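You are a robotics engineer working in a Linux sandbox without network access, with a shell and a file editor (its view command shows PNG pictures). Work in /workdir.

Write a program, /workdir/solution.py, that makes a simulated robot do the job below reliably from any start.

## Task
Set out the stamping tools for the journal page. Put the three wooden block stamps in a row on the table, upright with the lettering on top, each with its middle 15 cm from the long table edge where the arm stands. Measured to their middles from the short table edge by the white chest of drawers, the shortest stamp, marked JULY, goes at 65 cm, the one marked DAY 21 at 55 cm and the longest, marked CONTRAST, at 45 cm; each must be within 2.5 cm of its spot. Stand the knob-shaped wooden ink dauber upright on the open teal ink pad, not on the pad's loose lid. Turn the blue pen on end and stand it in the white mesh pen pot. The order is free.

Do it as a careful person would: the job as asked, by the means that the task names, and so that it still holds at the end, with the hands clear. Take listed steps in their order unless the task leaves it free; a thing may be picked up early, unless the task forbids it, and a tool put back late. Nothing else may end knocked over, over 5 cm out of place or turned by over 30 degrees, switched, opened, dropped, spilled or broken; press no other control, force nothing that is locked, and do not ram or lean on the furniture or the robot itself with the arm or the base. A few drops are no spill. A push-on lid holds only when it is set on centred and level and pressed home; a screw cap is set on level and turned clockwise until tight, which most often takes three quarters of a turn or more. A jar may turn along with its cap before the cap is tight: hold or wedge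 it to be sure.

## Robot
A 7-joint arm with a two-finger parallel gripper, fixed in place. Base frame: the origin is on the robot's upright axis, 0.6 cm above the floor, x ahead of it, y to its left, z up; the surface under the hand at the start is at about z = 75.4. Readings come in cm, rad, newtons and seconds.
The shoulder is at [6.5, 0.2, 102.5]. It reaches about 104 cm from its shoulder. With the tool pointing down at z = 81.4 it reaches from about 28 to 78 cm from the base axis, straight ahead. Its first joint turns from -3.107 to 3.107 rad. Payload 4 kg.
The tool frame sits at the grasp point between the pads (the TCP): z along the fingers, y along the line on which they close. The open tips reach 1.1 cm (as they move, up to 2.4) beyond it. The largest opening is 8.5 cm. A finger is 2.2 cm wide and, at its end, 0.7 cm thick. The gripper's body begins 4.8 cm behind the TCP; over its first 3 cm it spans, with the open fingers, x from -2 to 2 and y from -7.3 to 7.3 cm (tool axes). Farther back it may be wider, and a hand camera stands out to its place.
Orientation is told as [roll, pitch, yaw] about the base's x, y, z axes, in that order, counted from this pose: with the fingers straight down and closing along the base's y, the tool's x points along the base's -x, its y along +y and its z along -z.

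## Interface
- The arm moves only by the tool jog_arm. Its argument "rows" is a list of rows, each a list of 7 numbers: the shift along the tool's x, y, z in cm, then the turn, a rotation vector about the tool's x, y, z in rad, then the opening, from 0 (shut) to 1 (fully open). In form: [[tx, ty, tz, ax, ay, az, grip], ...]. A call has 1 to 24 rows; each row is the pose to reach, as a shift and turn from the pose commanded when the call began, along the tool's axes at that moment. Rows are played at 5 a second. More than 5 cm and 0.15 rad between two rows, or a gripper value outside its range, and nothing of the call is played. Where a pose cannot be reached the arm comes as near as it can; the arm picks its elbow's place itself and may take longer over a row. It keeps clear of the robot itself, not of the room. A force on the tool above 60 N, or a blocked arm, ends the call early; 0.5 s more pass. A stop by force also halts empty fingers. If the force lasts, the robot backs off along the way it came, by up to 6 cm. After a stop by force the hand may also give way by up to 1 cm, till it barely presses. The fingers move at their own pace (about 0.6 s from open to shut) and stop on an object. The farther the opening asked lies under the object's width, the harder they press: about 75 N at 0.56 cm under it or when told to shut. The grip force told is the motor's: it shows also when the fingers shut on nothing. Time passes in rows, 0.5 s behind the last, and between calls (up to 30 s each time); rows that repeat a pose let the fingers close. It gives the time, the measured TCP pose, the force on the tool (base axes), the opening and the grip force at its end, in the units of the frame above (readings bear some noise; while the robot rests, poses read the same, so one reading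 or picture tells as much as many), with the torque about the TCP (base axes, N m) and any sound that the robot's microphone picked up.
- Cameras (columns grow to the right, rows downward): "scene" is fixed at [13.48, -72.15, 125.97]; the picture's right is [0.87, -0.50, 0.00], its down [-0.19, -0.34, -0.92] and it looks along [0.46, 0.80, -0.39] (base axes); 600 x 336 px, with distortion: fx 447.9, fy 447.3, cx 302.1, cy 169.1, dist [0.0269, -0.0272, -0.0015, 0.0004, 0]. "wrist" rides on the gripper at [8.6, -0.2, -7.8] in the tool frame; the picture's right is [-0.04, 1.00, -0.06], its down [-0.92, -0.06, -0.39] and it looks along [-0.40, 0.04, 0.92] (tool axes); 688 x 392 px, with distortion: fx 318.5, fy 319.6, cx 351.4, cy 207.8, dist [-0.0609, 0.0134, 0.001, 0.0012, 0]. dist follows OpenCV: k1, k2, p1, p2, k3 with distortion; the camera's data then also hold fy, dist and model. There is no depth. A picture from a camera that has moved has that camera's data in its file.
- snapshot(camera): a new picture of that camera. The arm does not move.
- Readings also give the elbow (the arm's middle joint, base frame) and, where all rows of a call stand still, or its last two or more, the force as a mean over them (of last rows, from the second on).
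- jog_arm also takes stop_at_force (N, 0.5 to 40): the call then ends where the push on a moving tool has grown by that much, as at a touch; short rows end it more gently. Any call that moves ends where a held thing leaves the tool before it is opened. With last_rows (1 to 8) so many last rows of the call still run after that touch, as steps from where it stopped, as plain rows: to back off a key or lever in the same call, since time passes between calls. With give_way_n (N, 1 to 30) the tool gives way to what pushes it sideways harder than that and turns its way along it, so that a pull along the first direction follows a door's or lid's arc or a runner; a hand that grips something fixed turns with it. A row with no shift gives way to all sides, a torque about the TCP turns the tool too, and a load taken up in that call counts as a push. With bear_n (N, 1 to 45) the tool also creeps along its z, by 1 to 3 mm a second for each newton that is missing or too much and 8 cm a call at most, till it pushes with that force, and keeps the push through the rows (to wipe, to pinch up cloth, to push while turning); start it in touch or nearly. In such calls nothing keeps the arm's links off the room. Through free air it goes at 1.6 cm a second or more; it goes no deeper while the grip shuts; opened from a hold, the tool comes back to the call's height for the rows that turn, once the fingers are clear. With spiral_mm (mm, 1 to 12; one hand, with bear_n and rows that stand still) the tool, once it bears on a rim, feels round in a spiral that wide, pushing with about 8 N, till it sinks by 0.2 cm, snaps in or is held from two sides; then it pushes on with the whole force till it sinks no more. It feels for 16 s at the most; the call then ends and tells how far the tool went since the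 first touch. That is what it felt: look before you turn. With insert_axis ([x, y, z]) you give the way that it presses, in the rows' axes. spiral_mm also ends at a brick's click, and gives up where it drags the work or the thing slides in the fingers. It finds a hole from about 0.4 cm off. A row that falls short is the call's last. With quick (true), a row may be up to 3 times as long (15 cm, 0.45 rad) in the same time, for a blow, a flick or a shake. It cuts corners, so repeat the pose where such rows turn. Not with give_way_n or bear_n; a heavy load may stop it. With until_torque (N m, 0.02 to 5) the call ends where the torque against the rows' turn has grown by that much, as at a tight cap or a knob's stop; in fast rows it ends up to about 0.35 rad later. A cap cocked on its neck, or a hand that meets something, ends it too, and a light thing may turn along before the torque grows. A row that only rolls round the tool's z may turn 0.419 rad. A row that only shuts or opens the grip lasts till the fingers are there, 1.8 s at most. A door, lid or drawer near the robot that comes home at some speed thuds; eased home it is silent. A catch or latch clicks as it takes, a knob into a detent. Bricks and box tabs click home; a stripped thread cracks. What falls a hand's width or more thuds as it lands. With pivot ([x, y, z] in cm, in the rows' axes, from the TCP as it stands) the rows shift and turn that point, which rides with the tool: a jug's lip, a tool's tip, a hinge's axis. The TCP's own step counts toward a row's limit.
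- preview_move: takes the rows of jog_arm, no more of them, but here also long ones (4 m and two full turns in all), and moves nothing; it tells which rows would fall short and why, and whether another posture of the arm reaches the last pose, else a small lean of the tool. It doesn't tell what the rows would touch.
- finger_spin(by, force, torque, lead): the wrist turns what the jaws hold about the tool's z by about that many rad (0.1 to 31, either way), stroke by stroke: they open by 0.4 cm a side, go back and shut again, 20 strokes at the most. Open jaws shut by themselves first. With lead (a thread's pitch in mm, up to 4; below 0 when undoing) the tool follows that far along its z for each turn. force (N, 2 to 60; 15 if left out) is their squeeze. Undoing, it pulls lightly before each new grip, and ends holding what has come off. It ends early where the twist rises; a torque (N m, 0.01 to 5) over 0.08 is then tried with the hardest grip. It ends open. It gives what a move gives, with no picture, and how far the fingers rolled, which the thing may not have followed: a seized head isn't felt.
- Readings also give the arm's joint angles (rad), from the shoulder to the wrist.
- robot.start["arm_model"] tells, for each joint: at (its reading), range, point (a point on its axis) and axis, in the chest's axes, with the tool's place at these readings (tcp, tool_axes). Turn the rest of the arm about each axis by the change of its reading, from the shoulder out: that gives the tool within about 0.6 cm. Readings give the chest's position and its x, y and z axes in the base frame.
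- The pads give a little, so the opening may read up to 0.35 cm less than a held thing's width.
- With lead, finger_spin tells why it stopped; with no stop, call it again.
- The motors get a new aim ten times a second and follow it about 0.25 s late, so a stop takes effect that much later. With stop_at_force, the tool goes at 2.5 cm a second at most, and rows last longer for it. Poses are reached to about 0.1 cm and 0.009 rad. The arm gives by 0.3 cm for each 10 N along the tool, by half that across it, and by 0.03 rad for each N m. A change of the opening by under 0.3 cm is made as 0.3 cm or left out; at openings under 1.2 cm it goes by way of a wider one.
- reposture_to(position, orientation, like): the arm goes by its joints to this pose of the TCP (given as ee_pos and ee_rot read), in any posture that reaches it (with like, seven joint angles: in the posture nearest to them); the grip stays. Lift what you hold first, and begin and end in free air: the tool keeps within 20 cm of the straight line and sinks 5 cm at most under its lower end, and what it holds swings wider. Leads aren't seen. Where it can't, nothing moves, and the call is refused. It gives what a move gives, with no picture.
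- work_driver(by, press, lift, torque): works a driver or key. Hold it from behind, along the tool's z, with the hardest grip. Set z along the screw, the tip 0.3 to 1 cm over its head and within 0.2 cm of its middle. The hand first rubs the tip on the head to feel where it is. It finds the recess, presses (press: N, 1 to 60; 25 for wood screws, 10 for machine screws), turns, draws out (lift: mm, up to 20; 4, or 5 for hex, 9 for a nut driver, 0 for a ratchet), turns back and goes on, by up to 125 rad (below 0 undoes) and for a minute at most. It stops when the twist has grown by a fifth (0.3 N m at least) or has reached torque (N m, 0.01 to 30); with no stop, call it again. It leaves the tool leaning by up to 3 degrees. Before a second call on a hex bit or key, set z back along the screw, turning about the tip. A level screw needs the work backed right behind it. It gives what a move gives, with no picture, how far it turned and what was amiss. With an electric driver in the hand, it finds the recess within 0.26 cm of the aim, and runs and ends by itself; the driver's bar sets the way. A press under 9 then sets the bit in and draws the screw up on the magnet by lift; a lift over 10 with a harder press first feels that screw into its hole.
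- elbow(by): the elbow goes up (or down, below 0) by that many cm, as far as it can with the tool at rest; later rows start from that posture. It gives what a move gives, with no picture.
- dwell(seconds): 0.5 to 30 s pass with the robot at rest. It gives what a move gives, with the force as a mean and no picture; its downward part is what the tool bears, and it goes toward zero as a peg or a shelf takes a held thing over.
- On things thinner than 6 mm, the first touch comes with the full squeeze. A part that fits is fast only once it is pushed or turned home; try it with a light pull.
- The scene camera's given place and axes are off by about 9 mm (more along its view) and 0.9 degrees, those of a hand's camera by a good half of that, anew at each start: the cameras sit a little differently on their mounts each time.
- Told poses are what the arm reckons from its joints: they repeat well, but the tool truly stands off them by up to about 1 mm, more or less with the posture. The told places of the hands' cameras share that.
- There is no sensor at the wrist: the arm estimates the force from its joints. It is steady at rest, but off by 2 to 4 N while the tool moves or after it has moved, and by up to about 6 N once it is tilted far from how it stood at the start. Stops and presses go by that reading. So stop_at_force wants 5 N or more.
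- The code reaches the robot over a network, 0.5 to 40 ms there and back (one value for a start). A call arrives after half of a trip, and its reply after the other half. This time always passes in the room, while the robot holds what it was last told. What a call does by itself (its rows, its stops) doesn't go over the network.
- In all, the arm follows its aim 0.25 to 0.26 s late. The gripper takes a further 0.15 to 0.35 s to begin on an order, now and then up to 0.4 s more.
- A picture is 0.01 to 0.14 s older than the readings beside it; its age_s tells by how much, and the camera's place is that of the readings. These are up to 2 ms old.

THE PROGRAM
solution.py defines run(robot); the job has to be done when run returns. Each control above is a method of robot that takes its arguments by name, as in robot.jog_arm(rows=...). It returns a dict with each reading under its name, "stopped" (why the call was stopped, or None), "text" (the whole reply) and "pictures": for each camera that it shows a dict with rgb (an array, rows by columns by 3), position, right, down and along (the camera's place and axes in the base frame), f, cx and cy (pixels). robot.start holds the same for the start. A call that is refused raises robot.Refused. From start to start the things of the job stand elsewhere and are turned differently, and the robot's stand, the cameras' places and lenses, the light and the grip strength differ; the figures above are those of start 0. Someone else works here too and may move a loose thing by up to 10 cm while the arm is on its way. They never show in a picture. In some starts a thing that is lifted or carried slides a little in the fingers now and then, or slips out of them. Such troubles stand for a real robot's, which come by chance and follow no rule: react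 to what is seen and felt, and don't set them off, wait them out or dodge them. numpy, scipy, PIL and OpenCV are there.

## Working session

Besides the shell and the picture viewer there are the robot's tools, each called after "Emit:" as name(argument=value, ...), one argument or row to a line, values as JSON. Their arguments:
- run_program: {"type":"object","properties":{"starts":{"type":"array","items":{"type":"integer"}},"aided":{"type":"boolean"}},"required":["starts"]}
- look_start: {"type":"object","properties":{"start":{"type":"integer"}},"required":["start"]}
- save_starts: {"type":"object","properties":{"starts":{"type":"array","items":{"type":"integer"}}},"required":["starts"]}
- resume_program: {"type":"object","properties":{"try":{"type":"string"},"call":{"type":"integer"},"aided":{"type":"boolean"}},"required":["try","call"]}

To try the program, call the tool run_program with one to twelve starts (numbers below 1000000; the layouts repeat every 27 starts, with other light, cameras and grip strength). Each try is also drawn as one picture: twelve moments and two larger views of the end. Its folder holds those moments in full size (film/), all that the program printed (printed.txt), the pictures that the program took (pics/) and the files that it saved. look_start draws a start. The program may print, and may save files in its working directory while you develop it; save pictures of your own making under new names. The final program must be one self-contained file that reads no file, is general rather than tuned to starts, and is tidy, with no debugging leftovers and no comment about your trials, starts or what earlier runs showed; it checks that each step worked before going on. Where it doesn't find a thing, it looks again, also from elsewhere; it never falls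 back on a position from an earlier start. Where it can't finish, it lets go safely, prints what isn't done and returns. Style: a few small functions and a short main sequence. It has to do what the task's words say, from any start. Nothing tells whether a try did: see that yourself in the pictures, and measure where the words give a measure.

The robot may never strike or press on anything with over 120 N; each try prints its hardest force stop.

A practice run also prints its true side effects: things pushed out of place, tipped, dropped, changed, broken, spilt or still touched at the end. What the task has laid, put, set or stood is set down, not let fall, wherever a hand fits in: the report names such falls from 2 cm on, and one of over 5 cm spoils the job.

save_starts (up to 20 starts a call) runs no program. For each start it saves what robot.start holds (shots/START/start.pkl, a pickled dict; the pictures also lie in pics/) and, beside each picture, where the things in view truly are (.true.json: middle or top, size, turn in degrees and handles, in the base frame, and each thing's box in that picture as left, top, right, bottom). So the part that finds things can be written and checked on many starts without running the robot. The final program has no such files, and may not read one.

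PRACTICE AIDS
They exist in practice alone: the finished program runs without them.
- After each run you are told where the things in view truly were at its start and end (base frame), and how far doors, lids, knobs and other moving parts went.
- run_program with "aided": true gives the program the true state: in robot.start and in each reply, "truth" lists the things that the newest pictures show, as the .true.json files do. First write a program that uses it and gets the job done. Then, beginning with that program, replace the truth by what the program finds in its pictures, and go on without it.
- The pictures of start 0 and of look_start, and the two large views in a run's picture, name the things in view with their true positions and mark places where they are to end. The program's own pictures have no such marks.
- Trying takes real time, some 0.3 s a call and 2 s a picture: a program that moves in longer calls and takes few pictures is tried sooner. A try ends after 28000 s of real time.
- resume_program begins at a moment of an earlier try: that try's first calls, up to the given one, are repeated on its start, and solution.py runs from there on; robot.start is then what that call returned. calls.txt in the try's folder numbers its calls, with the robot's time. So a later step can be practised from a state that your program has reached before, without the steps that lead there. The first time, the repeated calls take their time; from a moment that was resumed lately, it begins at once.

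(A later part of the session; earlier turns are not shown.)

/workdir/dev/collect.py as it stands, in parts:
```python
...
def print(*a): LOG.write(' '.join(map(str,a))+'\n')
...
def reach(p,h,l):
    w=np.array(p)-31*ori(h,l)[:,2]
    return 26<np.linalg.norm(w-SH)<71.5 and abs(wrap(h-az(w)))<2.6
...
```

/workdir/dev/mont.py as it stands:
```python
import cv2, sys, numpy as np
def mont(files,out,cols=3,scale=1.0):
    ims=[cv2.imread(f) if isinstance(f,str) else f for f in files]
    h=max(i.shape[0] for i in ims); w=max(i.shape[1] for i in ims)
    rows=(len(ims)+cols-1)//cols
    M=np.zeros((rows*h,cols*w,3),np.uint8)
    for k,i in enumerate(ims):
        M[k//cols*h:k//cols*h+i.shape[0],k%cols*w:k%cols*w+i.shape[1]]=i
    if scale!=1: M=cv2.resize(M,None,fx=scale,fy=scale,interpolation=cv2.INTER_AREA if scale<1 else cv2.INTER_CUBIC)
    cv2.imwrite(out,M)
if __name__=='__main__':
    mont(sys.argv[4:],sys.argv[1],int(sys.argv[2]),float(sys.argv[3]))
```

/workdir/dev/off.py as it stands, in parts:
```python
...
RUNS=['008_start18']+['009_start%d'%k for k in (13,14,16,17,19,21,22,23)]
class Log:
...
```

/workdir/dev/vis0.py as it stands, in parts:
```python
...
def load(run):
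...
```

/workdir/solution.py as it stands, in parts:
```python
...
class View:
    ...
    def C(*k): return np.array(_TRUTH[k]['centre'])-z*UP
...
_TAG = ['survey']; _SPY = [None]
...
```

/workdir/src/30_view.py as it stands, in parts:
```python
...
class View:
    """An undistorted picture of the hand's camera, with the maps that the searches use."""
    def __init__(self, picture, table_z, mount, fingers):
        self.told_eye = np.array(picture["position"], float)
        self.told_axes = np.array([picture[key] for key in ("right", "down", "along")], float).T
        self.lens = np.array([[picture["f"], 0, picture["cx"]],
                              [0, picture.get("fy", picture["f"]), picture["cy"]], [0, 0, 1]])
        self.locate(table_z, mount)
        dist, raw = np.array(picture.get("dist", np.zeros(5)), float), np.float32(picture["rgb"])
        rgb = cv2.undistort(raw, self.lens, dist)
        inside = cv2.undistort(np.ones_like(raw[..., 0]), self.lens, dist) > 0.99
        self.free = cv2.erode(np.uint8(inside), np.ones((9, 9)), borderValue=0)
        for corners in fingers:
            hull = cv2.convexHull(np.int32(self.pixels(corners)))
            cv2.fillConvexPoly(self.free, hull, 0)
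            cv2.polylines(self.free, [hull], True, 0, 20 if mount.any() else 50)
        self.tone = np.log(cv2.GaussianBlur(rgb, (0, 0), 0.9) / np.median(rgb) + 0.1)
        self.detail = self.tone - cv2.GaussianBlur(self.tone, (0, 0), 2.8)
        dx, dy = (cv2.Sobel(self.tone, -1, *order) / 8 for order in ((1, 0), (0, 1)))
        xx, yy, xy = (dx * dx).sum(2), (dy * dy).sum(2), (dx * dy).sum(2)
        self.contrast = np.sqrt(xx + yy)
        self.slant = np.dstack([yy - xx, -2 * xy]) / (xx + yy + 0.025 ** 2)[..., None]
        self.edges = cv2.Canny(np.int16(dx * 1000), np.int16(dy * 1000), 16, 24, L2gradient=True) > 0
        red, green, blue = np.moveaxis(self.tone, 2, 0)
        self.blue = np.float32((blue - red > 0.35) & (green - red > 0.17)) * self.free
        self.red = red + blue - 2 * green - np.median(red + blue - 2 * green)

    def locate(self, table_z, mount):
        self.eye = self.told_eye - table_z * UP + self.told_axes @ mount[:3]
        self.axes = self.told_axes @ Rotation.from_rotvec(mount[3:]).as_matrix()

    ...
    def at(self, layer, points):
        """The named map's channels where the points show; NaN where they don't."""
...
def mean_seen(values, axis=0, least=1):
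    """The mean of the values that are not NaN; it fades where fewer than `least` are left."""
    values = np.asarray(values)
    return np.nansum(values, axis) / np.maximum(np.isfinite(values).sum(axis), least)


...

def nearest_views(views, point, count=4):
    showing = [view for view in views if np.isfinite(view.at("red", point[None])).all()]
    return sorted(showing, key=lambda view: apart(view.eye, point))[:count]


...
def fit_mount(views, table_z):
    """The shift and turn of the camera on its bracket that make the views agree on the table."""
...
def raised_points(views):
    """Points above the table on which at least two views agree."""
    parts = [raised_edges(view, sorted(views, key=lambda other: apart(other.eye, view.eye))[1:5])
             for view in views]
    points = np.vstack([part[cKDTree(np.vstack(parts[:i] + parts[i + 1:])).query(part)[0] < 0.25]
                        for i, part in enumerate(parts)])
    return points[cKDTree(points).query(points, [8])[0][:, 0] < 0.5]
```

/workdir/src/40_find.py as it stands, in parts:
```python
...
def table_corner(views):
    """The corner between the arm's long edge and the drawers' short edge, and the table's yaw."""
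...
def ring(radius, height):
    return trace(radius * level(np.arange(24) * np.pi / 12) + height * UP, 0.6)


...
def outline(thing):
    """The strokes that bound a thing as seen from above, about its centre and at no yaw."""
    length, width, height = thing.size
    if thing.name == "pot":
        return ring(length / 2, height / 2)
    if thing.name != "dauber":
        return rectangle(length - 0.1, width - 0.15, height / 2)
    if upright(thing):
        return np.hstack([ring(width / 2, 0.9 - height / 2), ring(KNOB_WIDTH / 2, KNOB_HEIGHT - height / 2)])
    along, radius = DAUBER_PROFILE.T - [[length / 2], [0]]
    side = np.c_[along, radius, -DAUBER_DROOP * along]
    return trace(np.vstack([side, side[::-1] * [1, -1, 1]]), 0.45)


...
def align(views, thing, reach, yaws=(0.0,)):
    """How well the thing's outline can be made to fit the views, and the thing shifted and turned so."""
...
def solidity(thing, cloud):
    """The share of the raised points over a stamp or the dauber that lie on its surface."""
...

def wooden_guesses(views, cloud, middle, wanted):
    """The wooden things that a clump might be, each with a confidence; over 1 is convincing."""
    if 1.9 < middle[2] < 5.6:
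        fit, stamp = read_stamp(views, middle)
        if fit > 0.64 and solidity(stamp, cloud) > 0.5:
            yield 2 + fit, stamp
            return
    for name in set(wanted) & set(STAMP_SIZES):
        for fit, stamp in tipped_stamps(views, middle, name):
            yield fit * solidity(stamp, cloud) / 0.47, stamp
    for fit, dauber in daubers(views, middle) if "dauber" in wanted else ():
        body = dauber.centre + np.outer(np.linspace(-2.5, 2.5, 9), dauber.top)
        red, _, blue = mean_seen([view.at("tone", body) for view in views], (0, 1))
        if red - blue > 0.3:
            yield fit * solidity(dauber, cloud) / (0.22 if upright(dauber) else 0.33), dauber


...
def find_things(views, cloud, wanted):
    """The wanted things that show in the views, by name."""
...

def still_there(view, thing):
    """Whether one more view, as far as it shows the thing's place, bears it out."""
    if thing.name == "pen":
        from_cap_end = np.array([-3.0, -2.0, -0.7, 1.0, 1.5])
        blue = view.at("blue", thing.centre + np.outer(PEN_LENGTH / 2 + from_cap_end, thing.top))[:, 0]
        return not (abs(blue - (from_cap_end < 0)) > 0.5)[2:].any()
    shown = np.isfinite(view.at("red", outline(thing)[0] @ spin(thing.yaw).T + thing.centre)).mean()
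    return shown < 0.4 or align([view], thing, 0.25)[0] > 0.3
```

```bash
cd /workdir && python - <<'EOF'
import pickle,numpy as np
rows=pickle.load(open('/tmp/rows0.pkl','rb'))+pickle.load(open('/tmp/rows1.pkl','rb'))
for kind in ('stand','lie'):
  for e in (1,.5,.25):
    F=[];T={}
    for run,tag,k,t,th,s,sol,col,pl,off in rows:
        if k!=kind or col<.3 or (tag!='survey' and off>20): continue
        if t and t['name']=='ink dauber':
            if (t['tilt']<20)==(kind=='stand'): T[run,tag]=max(T.get((run,tag),0),s*sol**e)
        elif not t or t['tilt']>20: F.append(s*sol**e)
    print(kind,e,np.sort(list(T.values()))[:5].round(2),np.sort(F)[-5:].round(2))
EOF
cat > src/10_head.py <<'EOF'
"""Set out the stamping tools: stamps in a row, dauber on the ink pad, blue pen in the pot.

The hand's camera surveys the table from many places, which gives depth by parallax. Each thing is
then looked at closely, moved with guarded motions and looked at again, until it is seen in place.

Lengths are in cm and angles in rad. x and y are the base frame's; z counts from the table top.
"""
from collections import namedtuple
from itertools import combinations, product

import cv2
import numpy as np
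from scipy import ndimage
from scipy.optimize import least_squares
from scipy.spatial import cKDTree
from scipy.spatial.transform import Rotation

UP, FLAT, QUARTER = np.array([0.0, 0.0, 1.0]), np.array([1.0, 1.0, 0.0]), np.pi / 2

# The job.
JOBS = ("JULY", "DAY 21", "CONTRAST", "dauber", "pen")
HOMES = {"dauber": "pad", "pen": "pot"}
FROM_LONG_EDGE, FROM_SHORT_EDGE = 15.0, {"JULY": 65.0, "DAY 21": 55.0, "CONTRAST": 45.0}
TOLERANCE = 1.3
ROUNDS, MOVES_PER_ROUND = 5, 5

# The robot.
ROUGH_TABLE_Z = 75.4
SHOULDER = np.array([6.0, 0.0, 102.5])
UPPER_ARM, FOREARM, HAND = 42.1, 31.4, 31.0
FINGERS_DOWN = np.diag([-1.0, 1.0, -1.0])
FULL_OPENING, TOUCH_FORCE = 8.5, 7.0
SURVEY_ARCS = ((30, -1.1, 0.8), (48, 0.75, -1.25), (65, -1.2, 0.65), (80, 0.55, -0.55))  # Radius, from, to.
LOOK_OFFSETS = ((-4, -5, 0), (3.5, -7, 0), (4.5, 5, 0), (-3, 7, 0), (0, 0, 0))

# The things.
EDGE_ROUNDING = 0.35  # The table's flat top ends so much short of its edge.
STAMP_SIZES = {"JULY": (4.0, 2.4, 2.4), "DAY 21": (5.0, 2.4, 2.4), "CONTRAST": (5.8, 2.2, 2.4)}
FRAME_SHARE = np.array([0.87, 0.745])  # The frame round a stamp's lettering, against its top face.
DAUBER_PROFILE = np.array([(0, 1.55), (1.3, 1.6), (1.55, 0.7), (2.3, 0.48), (3.4, 0.72), (4.6, 1.08),
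                           (5.3, 1.15), (6.1, 0.95), (6.55, 0.45)])  # Height and radius.
DAUBER_HEIGHT, DAUBER_FOOT, KNOB_HEIGHT, KNOB_WIDTH = 6.6, 3.2, 5.3, 2.35
DAUBER_DROOP = 0.09  # Its slope when it lies.
PEN_LENGTH, PEN_WIDTH, CAP_LENGTH = 13.3, 0.95, 3.5
POT_SIZE, POT_FLOOR = np.array([7.9, 7.9, 9.7]), 0.45
PAD_SIZE = np.array([5.9, 5.9, 1.65])  # The felt alone.

# heading: the way that the hand's camera side faces; lean: of the fingers, from down to the heading.
Pose = namedtuple("Pose", "tcp heading lean roll", defaults=[0.0])
# size: along the yaw, across it and in height, as the thing lies; top: the way its own top points.
Thing = namedtuple("Thing", "name centre yaw size top")
Plan = namedtuple("Plan", "pick place width opening placed")


class Setback(Exception):
    """A step did not work; the text says why."""
EOF
cat > src/20_arm.py <<'EOF'


# ---------------------------------------------------------------- geometry

def wrap(angle):
    return (angle + np.pi) % (2 * np.pi) - np.pi


def level(angle):
    """The level unit vector, or vectors, at this angle."""
    return np.array([np.cos(angle), np.sin(angle), 0 * angle]).T


def spin(angle):
    return Rotation.from_euler("z", angle).as_matrix()


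def bearing(point):
    return np.arctan2(point[1] - SHOULDER[1], point[0] - SHOULDER[0])


def apart(a, b):
    """The distance between points as seen from above."""
    return np.linalg.norm((np.asarray(a) - b)[..., :2], axis=-1)


def grid(*axes):
    return np.stack(np.meshgrid(*axes, indexing="ij"), axis=-1).reshape(-1, len(axes))


def sheet(centre, reach, cell):
    """A level square of points round the centre, as rows (x) by columns (y) by 3."""
    ticks = np.arange(-reach, reach + cell / 2, cell)
    return (grid(ticks, ticks, [0.0]) + centre).reshape(len(ticks), len(ticks), 3)


def box_points(box, spacing=0.6):
    return grid(*(np.linspace(a, b, 2 + int(abs(b - a) / spacing)) for a, b in box))


def body(thing):
    return box_points(np.outer(thing.size, [-0.5, 0.5])) @ spin(thing.yaw).T + thing.centre


def upright(thing):
    return thing.top[2] > 0.7


def depth(thing, way):
    """How far the thing reaches from its centre along this way."""
    return abs(way @ spin(thing.yaw)) @ thing.size / 2


def within(thing, points, margin):
    """Which points lie over the thing, or no more than the margin beside it."""
    return (abs((points - thing.centre) @ spin(thing.yaw)) < thing.size / 2 + margin)[:, :2].all(1)


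def tool_axes(pose):
    return Rotation.from_euler("ZXY", [pose.heading, pose.roll, -pose.lean]).as_matrix() * [1, -1, -1]


def raised(pose, by):
    return pose._replace(tcp=pose.tcp + by * UP)


def arc(start, goal, stride):
    """Poses a stride apart, from the start to the goal, on an arc round the shoulder."""
    def polar(pose):
        turn = bearing(pose.tcp)
        return np.array([apart(pose.tcp, SHOULDER), turn, pose.tcp[2], turn + wrap(pose.heading - turn), *pose[2:]])
    a, b = polar(start), polar(goal)
    way, turning = np.linalg.norm((b - a)[:3] * [1, max(a[0], b[0]), 1]), np.linalg.norm((b - a)[3:])
    return [Pose(SHOULDER * FLAT + radius * level(turn) + z * UP, *angles)
            for radius, turn, z, *angles in np.linspace(a, b, 2 + int(max(way / stride, turning / 0.1)))]


def tip_reach(opening):
    """How far the fingertips stand out beyond the TCP."""
    return 2.4 - 1.3 * (max(opening, 0) / FULL_OPENING) ** 2.5


def finger_boxes(opening):
    """Boxes, in tool axes, round the pads, knuckles and linkage of both fingers."""
    half, tip = opening / 2, tip_reach(opening)
    return [box for s in (-1, 1) for box in (
        ((-1.1, 1.1), (s * half, s * (half + 0.7)), (tip - 2.0, tip)),
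        ((-1.1, 1.1), (s * half, s * (half + 1.4)), (tip - 3.8, tip - 2.0)),
        ((-1.6, 1.6), (s * half, s * (half + 2.6)), (tip - 6.0, tip - 3.8)),
        ((-2.0, 2.0), (s * 1.0, s * (6.2 + half / 4)), (-7.8, tip - 6.0)))]


@lru_cache(maxsize=None)
def hand_points(opening):
    """Points, in tool axes, that fill the fingers and, with room to spare, the wrist and the camera."""
    bulk = [((-5.5, 5.5), (-5.5, 5.5), (-34, -9.5)), ((2, 12), (-3, 3), (-12, -5.4))]
    return np.vstack([box_points(box, 0.9) for box in finger_boxes(opening)] + [box_points(box, 2) for box in bulk])


# ---------------------------------------------------------------- the arm

class Arm:
    """Moves the hand and takes its pictures."""

    def __init__(self, robot):
        self.robot, self.state = robot, robot.start
        self.table_z, self.mount, self.asked = ROUGH_TABLE_Z, np.zeros(6), FULL_OPENING
        camera = robot.start["pictures"]["wrist"]
        self.camera = (np.array(camera["position"]) - self.state["ee_pos"]) @ self.axes
        self.view_lean = np.arccos(camera["along"] @ self.axes[:, 2]) - 0.1

    @property
    def tcp(self):
        return np.array(self.state["ee_pos"]) - self.table_z * UP

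    @property
    def axes(self):
        return Rotation.from_euler("xyz", self.state["ee_rot"]).as_matrix() @ FINGERS_DOWN

    @property
    def pose(self):
        x, y, z = self.axes.T
        return Pose(self.tcp, np.arctan2(y[0], -y[1]), np.arctan2(x[2], -z[2]), -np.arcsin(y[2]))

    @property
    def holding(self):
        return self.state["finger_force"] > 5 and self.state["opening"] > self.asked + 0.3

    @property
    def twisted(self):
        joints = self.state["joint angles"]
        return max(abs(joints[2]) / 1.0, abs(joints[4]) / 1.7, abs(joints[6]) / 2.0) > 1

    def strain(self, pose):
        """How awkward the pose is for the arm with its elbow up and forward; infinite out of reach."""
        fingers = level(pose.heading) * np.sin(pose.lean) - UP * np.cos(pose.lean)
        wrist = pose.tcp + self.table_z * UP - HAND * fingers
        span, turn = np.linalg.norm(wrist - SHOULDER), bearing(wrist)
        if not 26 < span < 72.3 or abs(wrap(pose.heading - turn)) > 2.3 or abs(turn) > 1.5:
            return np.inf
        rise = (np.arcsin((wrist - SHOULDER)[2] / span)
                + np.arccos((UPPER_ARM ** 2 + span ** 2 - FOREARM ** 2) / (2 * UPPER_ARM * span)))
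        elbow = SHOULDER + UPPER_ARM * (np.cos(rise) * level(turn) + np.sin(rise) * UP)
        if rise > 1.5 or (wrist - elbow) @ fingers / FOREARM < np.cos(1.9):
            return np.inf
        return 0.5 * ((span - 51) / 20) ** 6 + 0.3 * turn ** 2 + 0.15 * wrap(pose.heading - turn) ** 2

    def reaches(self, pose):
        return np.isfinite(self.strain(pose))

    def follow(self, poses, stride=4.0, **guard):
        """Move through the poses; False if the move was stopped or fell short."""
        steps = [step for a, b in zip([self.pose, *poses], poses) for step in arc(a, b, stride)[1:]]
        for first in range(0, len(steps), 24):
            part, tcp, axes = steps[first:first + 24], self.tcp, self.axes
            rows = [[*((step.tcp - tcp) @ axes), *Rotation.from_matrix(axes.T @ tool_axes(step)).as_rotvec(),
                     self.asked / FULL_OPENING] for step in part]
            self.state = self.robot.jog_arm(rows=np.array(rows).tolist(), **guard)
            twist = Rotation.from_matrix(self.axes.T @ tool_axes(part[-1])).magnitude()
            if self.state["stopped"] or np.linalg.norm(self.tcp - part[-1].tcp) > 0.9 or twist > 0.04:
                return False
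        return True

    def sink(self, pose, stride):
        """Sink towards the pose; True if a touch, felt twice at one height, ended it."""
        for _ in range(5):
            before = self.tcp[2]
            if self.follow([pose], stride, stop_at_force=TOUCH_FORCE):
                return False
            if self.state["ft_force"][2] > TOUCH_FORCE or before - self.tcp[2] < 0.2:
                break
        return bool(self.state["stopped"])

    def jaws(self, opening):
        self.asked = float(np.clip(opening, 0, FULL_OPENING))
        self.state = self.robot.jog_arm(rows=[[0, 0, 0, 0, 0, 0, self.asked / FULL_OPENING]] * 3)

    def rest(self, seconds):
        self.state = self.robot.dwell(seconds=seconds)

    def untwist(self):
        """Bring the arm, high over the table, into its plain posture with the camera outward."""
        self.follow([raised(self.pose, max(0.0, 27 - self.tcp[2]))])
        for turn, radius in product((np.clip(bearing(self.tcp), -0.6, 0.6), 0.0, 0.3), (48, 42, 54)):
            pose = Pose(SHOULDER * FLAT + radius * level(turn) + (self.table_z + 28) * UP, turn, 0.2)
            angles = Rotation.from_matrix(tool_axes(pose) @ FINGERS_DOWN).as_euler("xyz")
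            with suppress(self.robot.Refused):
                self.state = self.robot.reposture_to(position=pose.tcp.tolist(), orientation=angles.tolist(),
                                                     like=[float(turn), 0.3, 0, 1.5, 0, 1.1, 0])
                return

    def viewpoint(self, spot, height, heading):
        """A pose that shows the spot from this camera height, as straight from above as can be."""
        for lean in sorted(np.arange(-0.25, 0.9, 0.04), key=lambda lean: abs(lean - self.view_lean)):
            eye = Pose(spot * FLAT + height * (UP + np.tan(self.view_lean - lean) * level(heading)), heading, lean)
            pose = eye._replace(tcp=eye.tcp - tool_axes(eye) @ self.camera)
            if self.reaches(pose):
                return pose
        return None

    def view(self):
        self.rest(0.5)
        picture = self.robot.snapshot(camera="wrist")["pictures"]["wrist"]
        fingers = [grid(*box) @ self.axes.T + self.tcp for box in finger_boxes(self.state["opening"])]
        return View(picture, self.table_z, self.mount, fingers)
EOF
cat > src/50_table.py <<'EOF'


# ---------------------------------------------------------------- the table as the arm knows it

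class Relief:
    """A height map of obstacles, grown by a margin; tall ones, which may be glass, by more."""
    CELL, ORIGIN, SHAPE = 0.25, np.array([-20, -100]), np.array([600, 800])

    def __init__(self, points, margin):
        heights = np.zeros(self.SHAPE, np.float32)
        np.maximum.at(heights, self.cells(points), points[:, 2])
        self.heights = heights
        for taller, more in ((0, 0), (4, 0.7), (TALL, 3.5)):
            disc = cv2.getStructuringElement(cv2.MORPH_ELLIPSE, [1 + 2 * round((margin + more) / self.CELL)] * 2)
            self.heights = np.maximum(self.heights, cv2.dilate(heights * (heights > taller), disc))

    def cells(self, points):
        return tuple(np.int32((points[:, :2] - self.ORIGIN) / self.CELL).clip(0, self.SHAPE - 1).T)

    def overlap(self, points, floor=0.0):
        """How deep the points reach into the obstacles or under the floor; below 0 if they are clear."""
        return (np.maximum(self.heights[self.cells(points)], floor) - points[:, 2]).max()


class Table:
    """The table's corner, the points that rise above it and the things among them."""

    def __init__(self, arm):
        self.arm, self.cloud, self.things, self.snags = arm, np.zeros((0, 3)), {}, []
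        self.overview = self.survey(40)
        self.calibrate()
        self.take_in(self.overview, [*JOBS, *HOMES.values()])
        self.feel_height()
        self.calibrate()

    def survey(self, height):
        self.arm.untwist()
        views = []
        for radius, first, last in SURVEY_ARCS:
            for k, turn in enumerate(np.linspace(first, last, 1 + round(3 * radius * abs(last - first) / height))):
                pose = self.arm.viewpoint(SHOULDER + (radius + 3 * (-1) ** k) * level(turn), height, turn)
                if pose and self.travel(pose):
                    views.append(self.arm.view())
        return views

    def calibrate(self):
        self.arm.mount = fit_mount(self.overview, self.arm.table_z)
        for view in self.overview:
            view.locate(self.arm.table_z, self.arm.mount)
        self.corner, self.yaw = table_corner(self.overview)

    def feel_height(self):
        """Touch a bare spot with the shut fingertips."""
        arm, spot = self.arm, self.bare_spot(self.goal("DAY 21"))
        touching = Pose(spot + tip_reach(0) * UP, bearing(spot), 0.0)
        arm.jaws(0)
        if not self.travel(touching) or arm.sink(raised(touching, 3), 0.5) or not arm.sink(raised(touching, -3), 0.2):
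            raise Setback("the table top is not where it should be")
        arm.table_z += arm.tcp[2] - tip_reach(0) + GIVE * arm.state["ft_force"][2]
        arm.follow([raised(touching, 10)])
        arm.jaws(FULL_OPENING)

    def goal(self, stamp):
        return self.corner + spin(self.yaw) @ [FROM_LONG_EDGE, FROM_SHORT_EDGE[stamp], 0]

    def inside(self, points, margin):
        """Which points lie over the table, at least the margin from its near edges."""
        return ((points - self.corner) @ spin(self.yaw))[..., :2].min(-1) > margin

    def obstacles(self, but=None):
        """Points on all that stands on the table but the named thing."""
        cloud = self.cloud[~within(self.things[but], self.cloud, 0.5)] if but in self.things else self.cloud
        return np.vstack([cloud, *(body(thing) for name, thing in self.things.items() if name != but)])

    def bare_spot(self, near, but=None):
        """A spot of bare wood, in easy reach and with room round it."""
        def cost(spot):
            marks = [mean_seen(np.ceil(view.at("contrast", sheet(spot, 4, 0.2)) - 0.06), None)
                     for view in nearest_views(self.overview, spot, 2)]
            return 300 * min(marks, default=1) + 6 * max(0, 14 - room.query(spot)[0]) + 0.3 * apart(spot, near)
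        radii, turns = grid(np.arange(42, 59, 2), np.arange(-0.7, 0.8, 0.05)).T
        spots, room = SHOULDER * FLAT + radii[:, None] * level(turns), cKDTree(self.obstacles(but) * FLAT)
        return min(spots[self.inside(spots, 10)], key=cost)

    def route(self, start, goal, relief, load=None):
        """Poses from over the start to over the goal that keep the hand, and its load, clear."""
        points, floor = hand_points(self.arm.asked), 7.0
        if load is not None:
            points, floor = np.vstack([hand_points(KNOB_WIDTH), load]), PEN_WIDTH
        poses = arc(start, goal, 3.5 if load is None else 1.9)
        heights = [pose.tcp[2] + max(0, 2 + relief.overlap(points @ tool_axes(pose).T + pose.tcp, floor))
                   for pose in poses]
        heights = np.r_[ndimage.maximum_filter1d(heights, 3), heights[-1]]
        return [raised(pose, height - pose.tcp[2]) for pose, height in zip([*poses, goal], heights)]

    def travel(self, goal):
        """Take the empty hand to the goal, or safely over it; False if it did not get there."""
        relief = Relief(self.obstacles(), 2.0)
        for again in (False, True):
            if again or self.arm.twisted:
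                self.arm.untwist()
            if self.arm.follow(self.route(self.arm.pose, goal, relief)):
                return True
        return False

    def take_in(self, views, wanted):
        """Bring what is known up to date from new views; gives the wanted things that they show."""
        if len(views) < 3:
            return {}
        cloud = raised_points(views)
        if len(self.cloud):
            shown = sum(np.isfinite(view.at("red", self.cloud)[:, 0]) for view in views)
            self.cloud = self.cloud[(shown < 5) | (self.cloud[:, 2] > TALL)]
        self.cloud = np.vstack([self.cloud, cloud])
        found = find_things(views, cloud, wanted)
        self.things.update(found)
        return found

    def look(self, spot, name):
        """Look closely at a spot from several sides; gives the named thing if it shows."""
        heading, height = bearing(spot), 27 + spot[2]
        poses = [self.arm.viewpoint(spot + spin(heading) @ offset, height, heading) for offset in LOOK_OFFSETS]
        views = [self.arm.view() for pose in poses if pose and self.travel(pose)]
        return self.take_in(views, [name, *HOMES.values()]).get(name)

    def places_to_look(self, name):
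        """Where the thing was last, then round about there, then wherever a new survey shows it."""
        if name in self.things:
            last = self.things[name].centre
            around = last + 12 * level(bearing(last) + np.array([0, 3, 1, 2, 4, 5]) * np.pi / 3)
            yield from (last, *around[self.inside(around, 0) & (apart(around, SHOULDER) < 92)], last)
        if name in self.take_in(self.survey(32), [name]):
            yield self.things[name].centre

    def find(self, name):
        """The thing as it is now, seen from right above it."""
        for spot in self.places_to_look(name):
            thing = self.look(spot, name)
            if thing and apart(thing.centre, spot) > 5:
                thing = self.look(thing.centre, name)
            if thing:
                return thing
        raise Setback(f"the {name} is not to be found")
EOF
cat > src/60_move.py <<'EOF'


# ---------------------------------------------------------------- planning a move

def grips(thing):
    """The ways to take the thing, each as a point on it, its width there and a heading."""
    if thing.name in STAMP_SIZES:
        point = thing.centre + (thing.size[2] / 2 - 1.2) * UP
        return [(point, thing.size[1 - k % 2], thing.yaw + k * QUARTER) for k in range(4)]
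    if thing.name == "pen":
        point, width = thing.centre + (PEN_LENGTH / 2 - 1.4) * thing.top, PEN_WIDTH
    else:
        point, width = thing.centre + (KNOB_HEIGHT - DAUBER_HEIGHT / 2) * thing.top, KNOB_WIDTH
    headings = bearing(point) + np.arange(-1.2, 1.3, 0.4) if upright(thing) else (thing.yaw, thing.yaw + np.pi)
    return [(point, width, heading) for heading in headings]


def picks(thing, side):
    """Poses that take the thing, each with its width and the flip that turns this side of it up."""
    gap = 0.12 if thing.name == "pen" else 0.45
    for (point, width, heading), lean in product(grips(thing), np.arange(-0.55, 1.25, 0.05)):
        if abs(side @ level(heading + QUARTER)) < 0.3:
            flip, fingers = np.arctan2(side @ level(heading), side[2]), tool_axes(Pose(point, heading, lean))[:, 2]
            tip = point + 1.2 * fingers
            for up, slant in ((UP, lean), (side, lean + flip)):
                tip += up * max(0, gap + 1.1 * abs(np.sin(slant)) - (tip - thing.centre) @ up - depth(thing, up))
            yield Pose(tip - tip_reach(width) * fingers, heading, lean), width, flip


def plans(arm, thing, spot, side, yaw):
    """Ways to stand the thing on the spot with this side up, best at this yaw, and how awkward each is."""
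    best_lean, weight = {"pen": (0.0, 6), "dauber": (0.5, 3 * upright(thing))}.get(thing.name, (0.1, 0.5))
    for pick, width, flip in picks(thing, side):
        picking = arm.strain(pick) + arm.strain(raised(pick, 8)) + weight * (pick.lean - best_lean) ** 2
        square = pick.heading + yaw - thing.yaw
        headings = [square, square + np.pi, *(bearing(spot) + np.arange(-1.8, 1.9, 0.3))]
        for heading in headings if np.isfinite(picking) else ():
            place = Pose(spot + depth(thing, side) * UP, heading, pick.lean + flip)
            turn, new_yaw = tool_axes(place) @ tool_axes(pick).T, thing.yaw + heading - pick.heading
            size = abs(spin(-new_yaw) @ turn @ spin(thing.yaw)) @ thing.size
            placed = Thing(thing.name, place.tcp, new_yaw, size, turn @ thing.top)
            place = place._replace(tcp=place.tcp + turn @ (pick.tcp - thing.centre))
            askew = 3 * abs(np.sin(new_yaw - yaw)) if thing.name in STAMP_SIZES and upright(thing) else 0
            cost = picking + arm.strain(place) + 0.5 * place.lean ** 2 + askew + 0.3 * size[2] + 0.1 * width
            for play in (3.0, 2.0, 1.2) if np.isfinite(cost) else ():
                opening = min(width + play * (0.6 if thing.name == "pen" else 1), FULL_OPENING)
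                yield cost - 0.3 * play, Plan(pick, place, width, opening, placed)


def load_points(thing, pose):
    return (body(thing) - pose.tcp) @ tool_axes(pose)


def best_plan(table, thing, spot, sides):
    """The easiest plan that keeps the hand clear of other things and of earlier snags, or None."""
    def trouble(pose, opening):
        overlap = tight.overlap(hand_points(opening) @ tool_axes(pose).T + pose.tcp)
        snags = sum(apart(pose.tcp, snag.tcp) < 2 and abs(wrap(pose.heading - snag.heading)) < 0.35
                    and abs(pose.lean - snag.lean) < 0.2 for snag in table.snags)
        return np.inf if overlap > 0 else 2 * snags
    obstacles = table.obstacles(but=thing.name)
    tight, wide = Relief(obstacles, 0.25), Relief(obstacles, 1.5)
    options = [(cost + trouble(plan.pick, plan.opening) + trouble(plan.place, plan.opening), plan)
               for side in sides for cost, plan in plans(table.arm, thing, spot, side, table.yaw + QUARTER)]
    for cost, plan in sorted(options, key=lambda option: option[0]):
        if np.isfinite(cost) and all(map(table.arm.reaches, table.route(*plan[:2], wide, load_points(thing, plan.pick)))):
            return plan
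    return None


def plan_move(table, thing, spot):
    """A plan that takes the thing to its spot or, failing that, first to a bare one to be set upright."""
    plan = best_plan(table, thing, spot, [thing.top]) if upright(thing) or thing.name == "pen" else None
    if not plan:
        bare, flank = table.bare_spot(thing.centre, but=thing.name), level(thing.yaw + QUARTER)
        sides = [flank, -flank] if thing.top[2] < -0.7 else [thing.top]
        plan = best_plan(table, thing, bare, sides) or best_plan(table, thing, bare, [UP])
    if not plan:
        raise Setback("the fingers cannot get at it")
    return plan


# ---------------------------------------------------------------- moving a thing

def confirm(table, thing):
    if not still_there(table.arm.view(), thing):
        raise Setback(f"the {thing.name} has moved")


def take(table, thing, plan):
    """Lower the fingers round the thing, seeing that it stays there, and grip it."""
    arm = table.arm
    arrived = table.travel(plan.pick)
    arm.jaws(plan.opening)
    for pose, stride in ((raised(plan.pick, 3.5), 0.5), (plan.pick, 0.3)):
        if arrived:
            arm.sink(pose, stride)
        if np.linalg.norm(arm.tcp - pose.tcp) > 0.5:
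            table.snags.append(plan.pick)
            raise Setback("the fingers did not get round it")
        confirm(table, thing)
    arm.jaws(plan.width - 1.3)
    if not arm.holding or abs(arm.state["opening"] - plan.width) > 0.9:
        arm.jaws(plan.opening)
        table.snags.append(plan.pick)
        raise Setback("the grip missed it")
    table.cloud = table.cloud[~within(thing, table.cloud, 0.7)]


def carry(table, name, goal):
    """Carry the held thing low over the table to over the goal, keeping track of where it is."""
    arm, thing, start = table.arm, table.things[name], table.arm.pose
    route = table.route(start, goal, Relief(table.obstacles(but=name), 1.5), load_points(thing, start))
    arrived = arm.follow(route, 2.0)
    raise NotImplementedError
EOF
```

```text
stand 1 [0.17 0.29 0.31 0.34 0.35] [0.08 0.13 0.13 0.14 0.14]
stand 0.5 [0.29 0.31 0.37 0.39 0.39] [0.16 0.16 0.17 0.17 0.19]
stand 0.25 [0.34 0.39 0.41 0.42 0.43] [0.18 0.19 0.19 0.23 0.23]
lie 1 [0.38 0.39 0.4  0.48 0.48] [0.27 0.28 0.28 0.28 0.29]
lie 0.5 [0.44 0.48 0.48 0.53 0.54] [0.35 0.36 0.36 0.38 0.41]
lie 0.25 [0.48 0.53 0.53 0.55 0.58] [0.41 0.41 0.41 0.45 0.49]
```

```bash
cd /workdir && python - <<'EOF'
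def sub(p,*pairs):
    s=open(p).read()
    for a,b in pairs:
        assert a in s,(p,a); s=s.replace(a,b)
    open(p,'w').write(s)
sub('src/10_head.py',('from itertools','from contextlib import suppress\nfrom functools import lru_cache\nfrom itertools'),
 ('FULL_OPENING, TOUCH_FORCE = 8.5, 7.0','FULL_OPENING, TOUCH_FORCE = 8.5, 7.0\nGIVE = 0.03  # cm for each newton along the tool.'),
 ('STAMP_SIZES =','TALL = 10.3  # No thing of the job stands higher to begin with.\nSTAMP_SIZES ='))
sub('src/20_arm.py',('self.state["ft_force"][2] > TOUCH_FORCE or ',''))
sub('src/30_view.py',('np.float32((blue - red > 0.35) & (green - red > 0.17))','np.float32(blue - red > 0.33)'))
s=open('src/30_view.py').read(); a=s.index('def sheet'); b=s.index('def nearest_views'); open('src/30_view.py','w').write(s[:a]+s[b:])
sub('src/40_find.py',('''    if thing.name == "pot":
        return ring(length / 2, height / 2)
''',''),('''        body = dauber.centre + np.outer(np.linspace(-2.5, 2.5, 9), dauber.top)
        red, _, blue = mean_seen([view.at("tone", body) for view in views], (0, 1))
        if red - blue > 0.3:
            yield fit * solidity(dauber, cloud) / (0.22 if upright(dauber) else 0.33), dauber
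''','''        if wood_coloured(views, dauber):
            solid = solidity(dauber, cloud)
            yield fit * (solid ** 0.5 / 0.23 if upright(dauber) else solid / 0.32), dauber
'''),('def wooden_guesses','''def wood_coloured(views, dauber):
    axis = dauber.centre + np.outer(np.linspace(-2.5, 2.5, 9), dauber.top)
    red, _, blue = mean_seen([view.at("tone", axis) for view in views], (0, 1))
    return red - blue > 0.3


def wooden_guesses'''))
s=open('src/40_find.py').read(); a=s.index('def still_there'); open('src/40_find.py','w').write(s[:a]+'''def still_there(view, thing):
    """Whether one more view, from close by, shows the thing where it was."""
    if thing.name == "pen":
        from_cap_end = np.array([-0.7, 1.0, 1.5])
        blue = view.at("blue", thing.centre + np.outer(PEN_LENGTH / 2 + from_cap_end, thing.top))[:, 0]
        return not (abs(blue - (from_cap_end < 0)) > 0.5).any()
    fit = align([view], thing, 0.25)[0]
    return (fit > 0.28 and wood_coloured([view], thing)) if thing.name == "dauber" else fit > 0.45
''')
s=open('src/60_move.py').read(); a=s.index('def carry'); s=s[:a]+'''def deliver(table, load, pose, placed):
    """Carry the load low over the table and lower it till it rests as placed; False if it does not."""
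    arm, relief = table.arm, Relief(table.obstacles(but=placed.name), 1.5)
    if not (arm.holding and arm.follow(table.route(arm.pose, pose, relief, load), 2.0)):
        return False
    pad = table.things.get("pad")
    if pad and apart(pad.centre, placed.centre) < TOLERANCE and not still_there(arm.view(), pad):
        return False
    touched = arm.sink(raised(pose, 1.3), 0.5) or arm.sink(raised(pose, -2), 0.2)
    return touched and arm.holding and arm.tcp[2] < pose.tcp[2] + 1.4


def let_go(arm):
    """Lower whatever the hand still holds till it rests, and open the fingers round it."""
    if arm.holding:
        arm.sink(raised(arm.pose, -arm.tcp[2]), 0.3)
    arm.jaws(arm.state["opening"] + 2.5)


def move(table, thing, plan):
    """Move the thing as planned. If it can't be set down there, it goes back to where it was."""
    arm, load = table.arm, load_points(thing, plan.pick)
    take(table, thing, plan)
    for pose, placed in ((plan.place, plan.placed), (plan.pick, thing)):
        if deliver(table, load, pose, placed):
            arm.jaws(plan.opening)
            table.things[thing.name] = placed
            return
        if arm.holding:
            table.snags.append(pose)
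    let_go(arm)
    table.things[thing.name] = thing._replace(centre=(arm.tcp + arm.axes @ load.mean(0)) * FLAT + UP)
    arm.rest(4)
    raise Setback("it was lost on the way")
'''
s=s.replace('np.linalg.norm(arm.tcp - pose.tcp) > 0.5','np.linalg.norm(arm.tcp - pose.tcp) > 0.8')
a=s.index('    if thing.name == "pen":\n        point'); b=s.index('def picks')
s=s[:a]+'''    along = thing.yaw + np.array([0, np.pi])
    if thing.name == "pen":
        holds = [(PEN_LENGTH / 2 - 1.4, PEN_WIDTH, along)]
    elif upright(thing):
        holds = [(KNOB_HEIGHT - DAUBER_HEIGHT / 2, KNOB_WIDTH, bearing(thing.centre) + np.arange(-1.2, 1.3, 0.4))]
    else:
        holds = [(KNOB_HEIGHT - DAUBER_HEIGHT / 2, KNOB_WIDTH, along), (0.0, DAUBER_HEIGHT, along + QUARTER),
                 (0.7 - DAUBER_HEIGHT / 2, DAUBER_FOOT, along)]
    return [(thing.centre + up * thing.top, width, heading) for up, width, headings in holds for heading in headings]


'''+s[b:]
open('src/60_move.py','w').write(s)
sub('src/50_table.py',('''    def goal(self, stamp):
        return self.corner + spin(self.yaw) @ [FROM_LONG_EDGE, FROM_SHORT_EDGE[stamp], 0]
''','''    def goal(self, name):
        """The point on which the named thing is to stand."""
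        if name in FROM_SHORT_EDGE:
            return self.corner + spin(self.yaw) @ [FROM_LONG_EDGE, FROM_SHORT_EDGE[name], 0]
        home = self.things.get(HOMES[name]) or self.find(HOMES[name])
        return home.centre * FLAT + (POT_FLOOR if name == "pen" else PAD_SIZE[2]) * UP
'''))
sub('src/20_arm.py',('''        """Sink towards the pose; True if a touch, felt twice at one height, ended it."""
''','''        """Sink towards the pose; True if a touch, felt twice at one height, or a lost load ended it."""
        held = self.holding
'''),('if before - self.tcp[2] < 0.2:','if before - self.tcp[2] < 0.2 or held != self.holding:'))
EOF
cat > src/70_main.py <<'EOF'


# ---------------------------------------------------------------- the job

def in_place(table, thing):
    goal = table.goal(thing.name) + thing.size[2] / 2 * UP
    return upright(thing) and apart(thing.centre, goal) < TOLERANCE and abs(thing.centre - goal)[2] < 0.8


def settle(table, name):
    """Move the thing until it is seen in its place; True if it was there to begin with."""
    for moves in range(MOVES_PER_ROUND):
        thing = table.find(name)
        if in_place(table, thing):
            return moves == 0
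        if name in HOMES:
            table.find(HOMES[name])
        plan = plan_move(table, thing, table.goal(name))
        try:
            move(table, thing, plan)
        except Setback as setback:
            print(f"{name}: {setback}; looking again")
    raise Setback("it would not go to its place")


def set_out(table, undone):
    """Go round the things until a whole round needs no move; `undone` tells what is left and why."""
    for _ in range(ROUNDS):
        quiet = True
        for name in JOBS:
            try:
                quiet &= settle(table, name)
                undone.pop(name, None)
            except Setback as setback:
                quiet &= undone.get(name) == str(setback)
                undone[name] = str(setback)
        if quiet:
            return


def run(robot):
    arm, undone = Arm(robot), dict.fromkeys(JOBS, "its turn did not come")
    for _ in range(3):
        try:
            set_out(Table(arm), undone)
            break
        except (Setback, robot.Refused) as trouble:
            print(f"Stopped: {trouble}")
            let_go(arm)
    arm.untwist()
    print("\n".join(f"Not done: {name}, as {why}" for name, why in undone.items()) or "All is set out.")
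EOF
cat > dev/wrap.py <<'EOF'


# ---- dev wrapper
import pickle as _pk, time as _time
_LOG = open('notes.txt', 'w', buffering=1); _REC = []; _SEEN = {}; _TRUTH = {}; _TAG = ['survey']; _SPY = [None]; _PLANS = []
def note(*a): _LOG.write(' '.join(map(str, a)).replace('np.float64', '').replace('array', '') + '\n')
np.set_printoptions(precision=2, suppress=True, linewidth=200)
def _s(x):
    if isinstance(x, Thing): return f'<{x.name} c{x.centre} y{x.yaw:.2f} h{x.size[2]:.1f} top{x.top}>'
    if isinstance(x, Pose): return f'({x.tcp} h{wrap(x.heading):.2f} l{x.lean:.2f})'
    if isinstance(x, dict): return ' '.join(map(_s, x.values()))
    if isinstance(x, (tuple, list)): return '[' + ' '.join(map(_s, x)) + ']'
    if isinstance(x, (View, Table, Arm)) or np.size(x) > 6: return ''
    return f'{x:.2f}' if isinstance(x, (float, np.floating)) else str(x)
class _Spy:
    def __init__(s, robot): s.r = robot; s.start = robot.start; s.Refused = robot.Refused; s.n = 0; s.truth = robot.start.get('truth', []); s.keep()
    def keep(s):
        for t in s.truth:
            if 'size' in t: _TRUTH[(t['name'], t['size'][0])] = t
            if t['name'] in ('rubber stamp', 'ink dauber', 'pen pot', 'teal ink pad', 'fineliner pen'):
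                k = (t['name'], t['size'][0], *t['centre'], t['yaw'], t['tilt'])
                if k not in _SEEN: _SEEN[k] = 1; note('        TRUE', *k)
    def __getattr__(s, name):
        def call(**kw):
            s.n += 1
            try: r = getattr(s.r, name)(**kw)
            except s.r.Refused as e: note(f'    #{s.n} {name} REFUSED', e); raise
            if 'clock' in r and name != 'dwell':
                extra = [x[:110] for x in r['text'].split('\n') if not x.startswith(('clock', 'ee_', 'ft_', 'moment', 'opening', 'finger_f', 'joint', 'elbow', 'chest', 'mean f'))]
                note(f"    #{s.n} {name[:3]} t{r['clock']} p{r['ee_pos']} f{r['ft_force']} o{r['opening']} ff{r['finger_force']} j{np.round(r['joint angles'], 1).tolist()}", extra or '')
            s.truth = r.get('truth', []); s.keep()
            return r
        return call
_vinit = View.__init__
def _init(self, picture, table_z, mount, fingers):
    _vinit(self, picture, table_z, mount, fingers)
    pic = dict(picture); pic['rgb'] = cv2.imencode('.png', np.asarray(picture['rgb']))[1]
    _REC.append(dict(args=(pic, table_z, mount, fingers), tag=_TAG[0], truth=_SPY[0].truth)); self.index = len(_REC) - 1
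View.__init__ = _init
def _traced(f, show=True):
    def g(*a, **k):
        n = len(_REC); t = _time.process_time()
        if f.__name__ == 'plan_move': _PLANS.append(dict(cloud=np.float32(a[0].cloud), things={n: tuple(x) for n, x in a[0].things.items()}, thing=tuple(a[1]), spot=a[2], corner=a[0].corner, yaw=a[0].yaw, z=a[0].arm.table_z))
        try: r = f(*a, **k)
        except Setback as e: note(f.__name__.upper(), 'SETBACK', e); raise
        extra = ''
        if f.__name__ == 'still_there' and a[1].name != 'pen': extra = 'fit %.2f' % align([a[0]], a[1], 0.25)[0]
        if f.__name__ == 'calibrate': extra = (a[0].corner, round(np.degrees(a[0].yaw), 2), round(a[0].arm.table_z, 2), a[0].arm.mount)
        note(f.__name__.upper(), f'v{n}:{len(_REC)} cpu{_time.process_time() - t:.0f}', _s(a) if show else '', '->', _s(r), extra); return r
    return g
for _n in ('look', 'calibrate', 'bare_spot'): setattr(Table, _n, _traced(getattr(Table, _n)))
for _n in ('plan_move', 'still_there', 'move', 'deliver'): globals()[_n] = _traced(globals()[_n], False)
_ti = Table.take_in
def _take_in(self, views, wanted):
    r = _ti(self, views, wanted)
    if len(views) > 6: note('SURVEY', _s(r))
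    return r
Table.take_in = _take_in
_run = run
def run(robot):
    _SPY[0] = _Spy(robot)
    try: _run(_SPY[0])
    finally:
        import resource
        _pk.dump(dict(views=_REC, truth=_TRUTH, plans=_PLANS), open('log.pkl', 'wb')); note('cpu', _time.process_time(), 'MB', resource.getrusage(0).ru_maxrss // 1024)
EOF
cat src/*.py dev/wrap.py > solution.py; wc solution.py
cat > dev/t14.py <<'EOF'
from off import *
for run in RUNS:
    L=Log(run); C=pickle.load(open(f'runs/{run}/clouds.pkl','rb')); F=pickle.load(open(f'runs/{run}/found.pkl','rb'))
    arm=Arm.__new__(Arm); arm.table_z=L.z; arm.asked=8.5
    T=Table.__new__(Table); T.arm=arm; T.cloud=C['survey']; T.snags=[]; T.corner,T.yaw=L.O,L.th; T.things={}
    for tag in ('survey','dauber','pot'):
        for n,t in F[tag].items():
            if tag=='survey' or n==tag: T.things[n]=Thing(*t)
    T.things['pen']=Thing(*F['pen']['pen']); T.overview=L.views('survey')
    t=time.time(); print(run,'bare',(T.bare_spot(T.goal('DAY 21'))-L.O)@spin(L.th),round(time.time()-t,1))
    for n in JOBS:
        t=time.time(); p=plan_move(T,T.things[n],T.goal(n)); print('  ',n,np.r_[wrap(p.pick.heading),p.pick.lean,wrap(p.place.heading),p.place.lean,p.opening],'%.0fs'%(time.time()-t),end='')
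        T.cloud=T.cloud[~within(T.things[n],T.cloud,.7)]; T.things[n]=p.placed
    print()
EOF
python dev/t14.py
```

```text
 1121  6866 56217 solution.py
008_start18 bare [21.02 36.13  0.  ] 0.4
   JULY [-0.7   0.3   1.57  0.3   5.4 ] 1s   DAY 21 [0.1  0.05 0.   0.05 8.  ] 1s   CONTRAST [-0.1  0.1  0.   0.1  8.5] 1s   dauber [0.19 0.5  0.07 0.5  5.35] 2s   pen [ 0.06 -0.05 -1.9   1.52  2.75] 0s
009_start13 bare [20.95 74.92  0.  ] 0.3
   JULY [-0.63  0.15  1.64  0.15  5.4 ] 1s   DAY 21 [ 0.17 -0.05  0.07 -0.05  8.  ] 2s   CONTRAST [-0.03  0.    0.07  0.    8.5 ] 2s   dauber [0.28 0.4  0.16 0.4  5.35] 1s   pen [ 0.12 -0.1  -1.83  1.47  2.75] 0s
009_start14 bare [32.13 25.16  0.  ] 0.6
   JULY [-0.7   0.35 -1.55  0.35  5.4 ] 1s   DAY 21 [ 0.1  -0.1   0.02 -0.1   8.  ] 1s   CONTRAST [-0.1  -0.05  0.02 -0.05  8.5 ] 1s   dauber [0.35 0.35 0.05 0.35 5.35] 1s   pen [ 0.07 -0.1  -1.98  1.47  2.75] 0s
009_start16 bare [14.96 67.59  0.  ] 0.4
   JULY [-0.84  0.1   1.45  0.1   5.4 ] 1s   DAY 21 [-0.03  0.05 -0.12  0.05  8.  ] 1s   CONTRAST [-0.24 -0.05 -0.12 -0.05  8.5 ] 1s   dauber [0.32 0.5  0.17 0.5  5.35] 1s   pen [-0.06 -0.1  -2.16  1.47  2.75] 0s
009_start17 bare [15.54 84.4   0.  ] 0.3
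   JULY [-0.77  0.3   1.47  0.3   5.4 ] 0s   DAY 21 [-0.03  0.05 -0.1   0.05  8.  ] 1s   CONTRAST [-1.82  0.2  -1.68  0.2   5.2 ] 1s   dauber [ 0.12  0.5  -0.07  0.5   5.35] 1s   pen [-0.04 -0.05 -2.03  1.52  2.75] 0s
009_start19 bare [18.11 57.9   0.  ] 0.3
   JULY [-0.7   0.35  1.61  0.35  5.4 ] 1s   DAY 21 [0.1  0.2  0.03 0.2  8.  ] 0s   CONTRAST [-0.1   0.2   0.03  0.2   8.5 ] 0s   dauber [0.44 0.6  0.2  0.6  5.35] 1s   pen [ 0.09  0.   -1.54  1.57  2.75] 0s
009_start21 bare [19.95 70.39  0.  ] 0.3
   JULY [-0.7   0.1   1.61  0.1   5.4 ] 1s   DAY 21 [0.1  0.   0.03 0.   8.  ] 1s   CONTRAST [-0.1  -0.05  0.03 -0.05  8.5 ] 1s   dauber [0.41 0.5  0.23 0.5  5.35] 1s   pen [ 0.08 -0.1  -1.93  1.47  2.75] 0s
009_start22 bare [20.64 35.08  0.  ] 0.3
   JULY [-0.63  0.35 -1.5   0.35  5.4 ] 1s   DAY 21 [ 0.17 -0.05  0.07 -0.05  8.  ] 1s   CONTRAST [-0.03  0.    0.07  0.    8.5 ] 1s   dauber [0.15 0.45 0.06 0.45 5.35] 1s   pen [ 0.12 -0.1  -2.06  1.47  2.75] 0s
009_start23 bare [22.73 35.15  0.  ] 0.3
   JULY [-0.77  0.3  -1.68  0.3   5.4 ] 1s   DAY 21 [-0.03 -0.05 -0.1  -0.05  8.  ] 1s   CONTRAST [-0.24  0.   -0.1   0.    8.5 ] 1s   dauber [ 0.04  0.35 -0.05  0.35  5.35] 1s   pen [-0.04 -0.1  -1.74  1.47  2.75] 0s
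```

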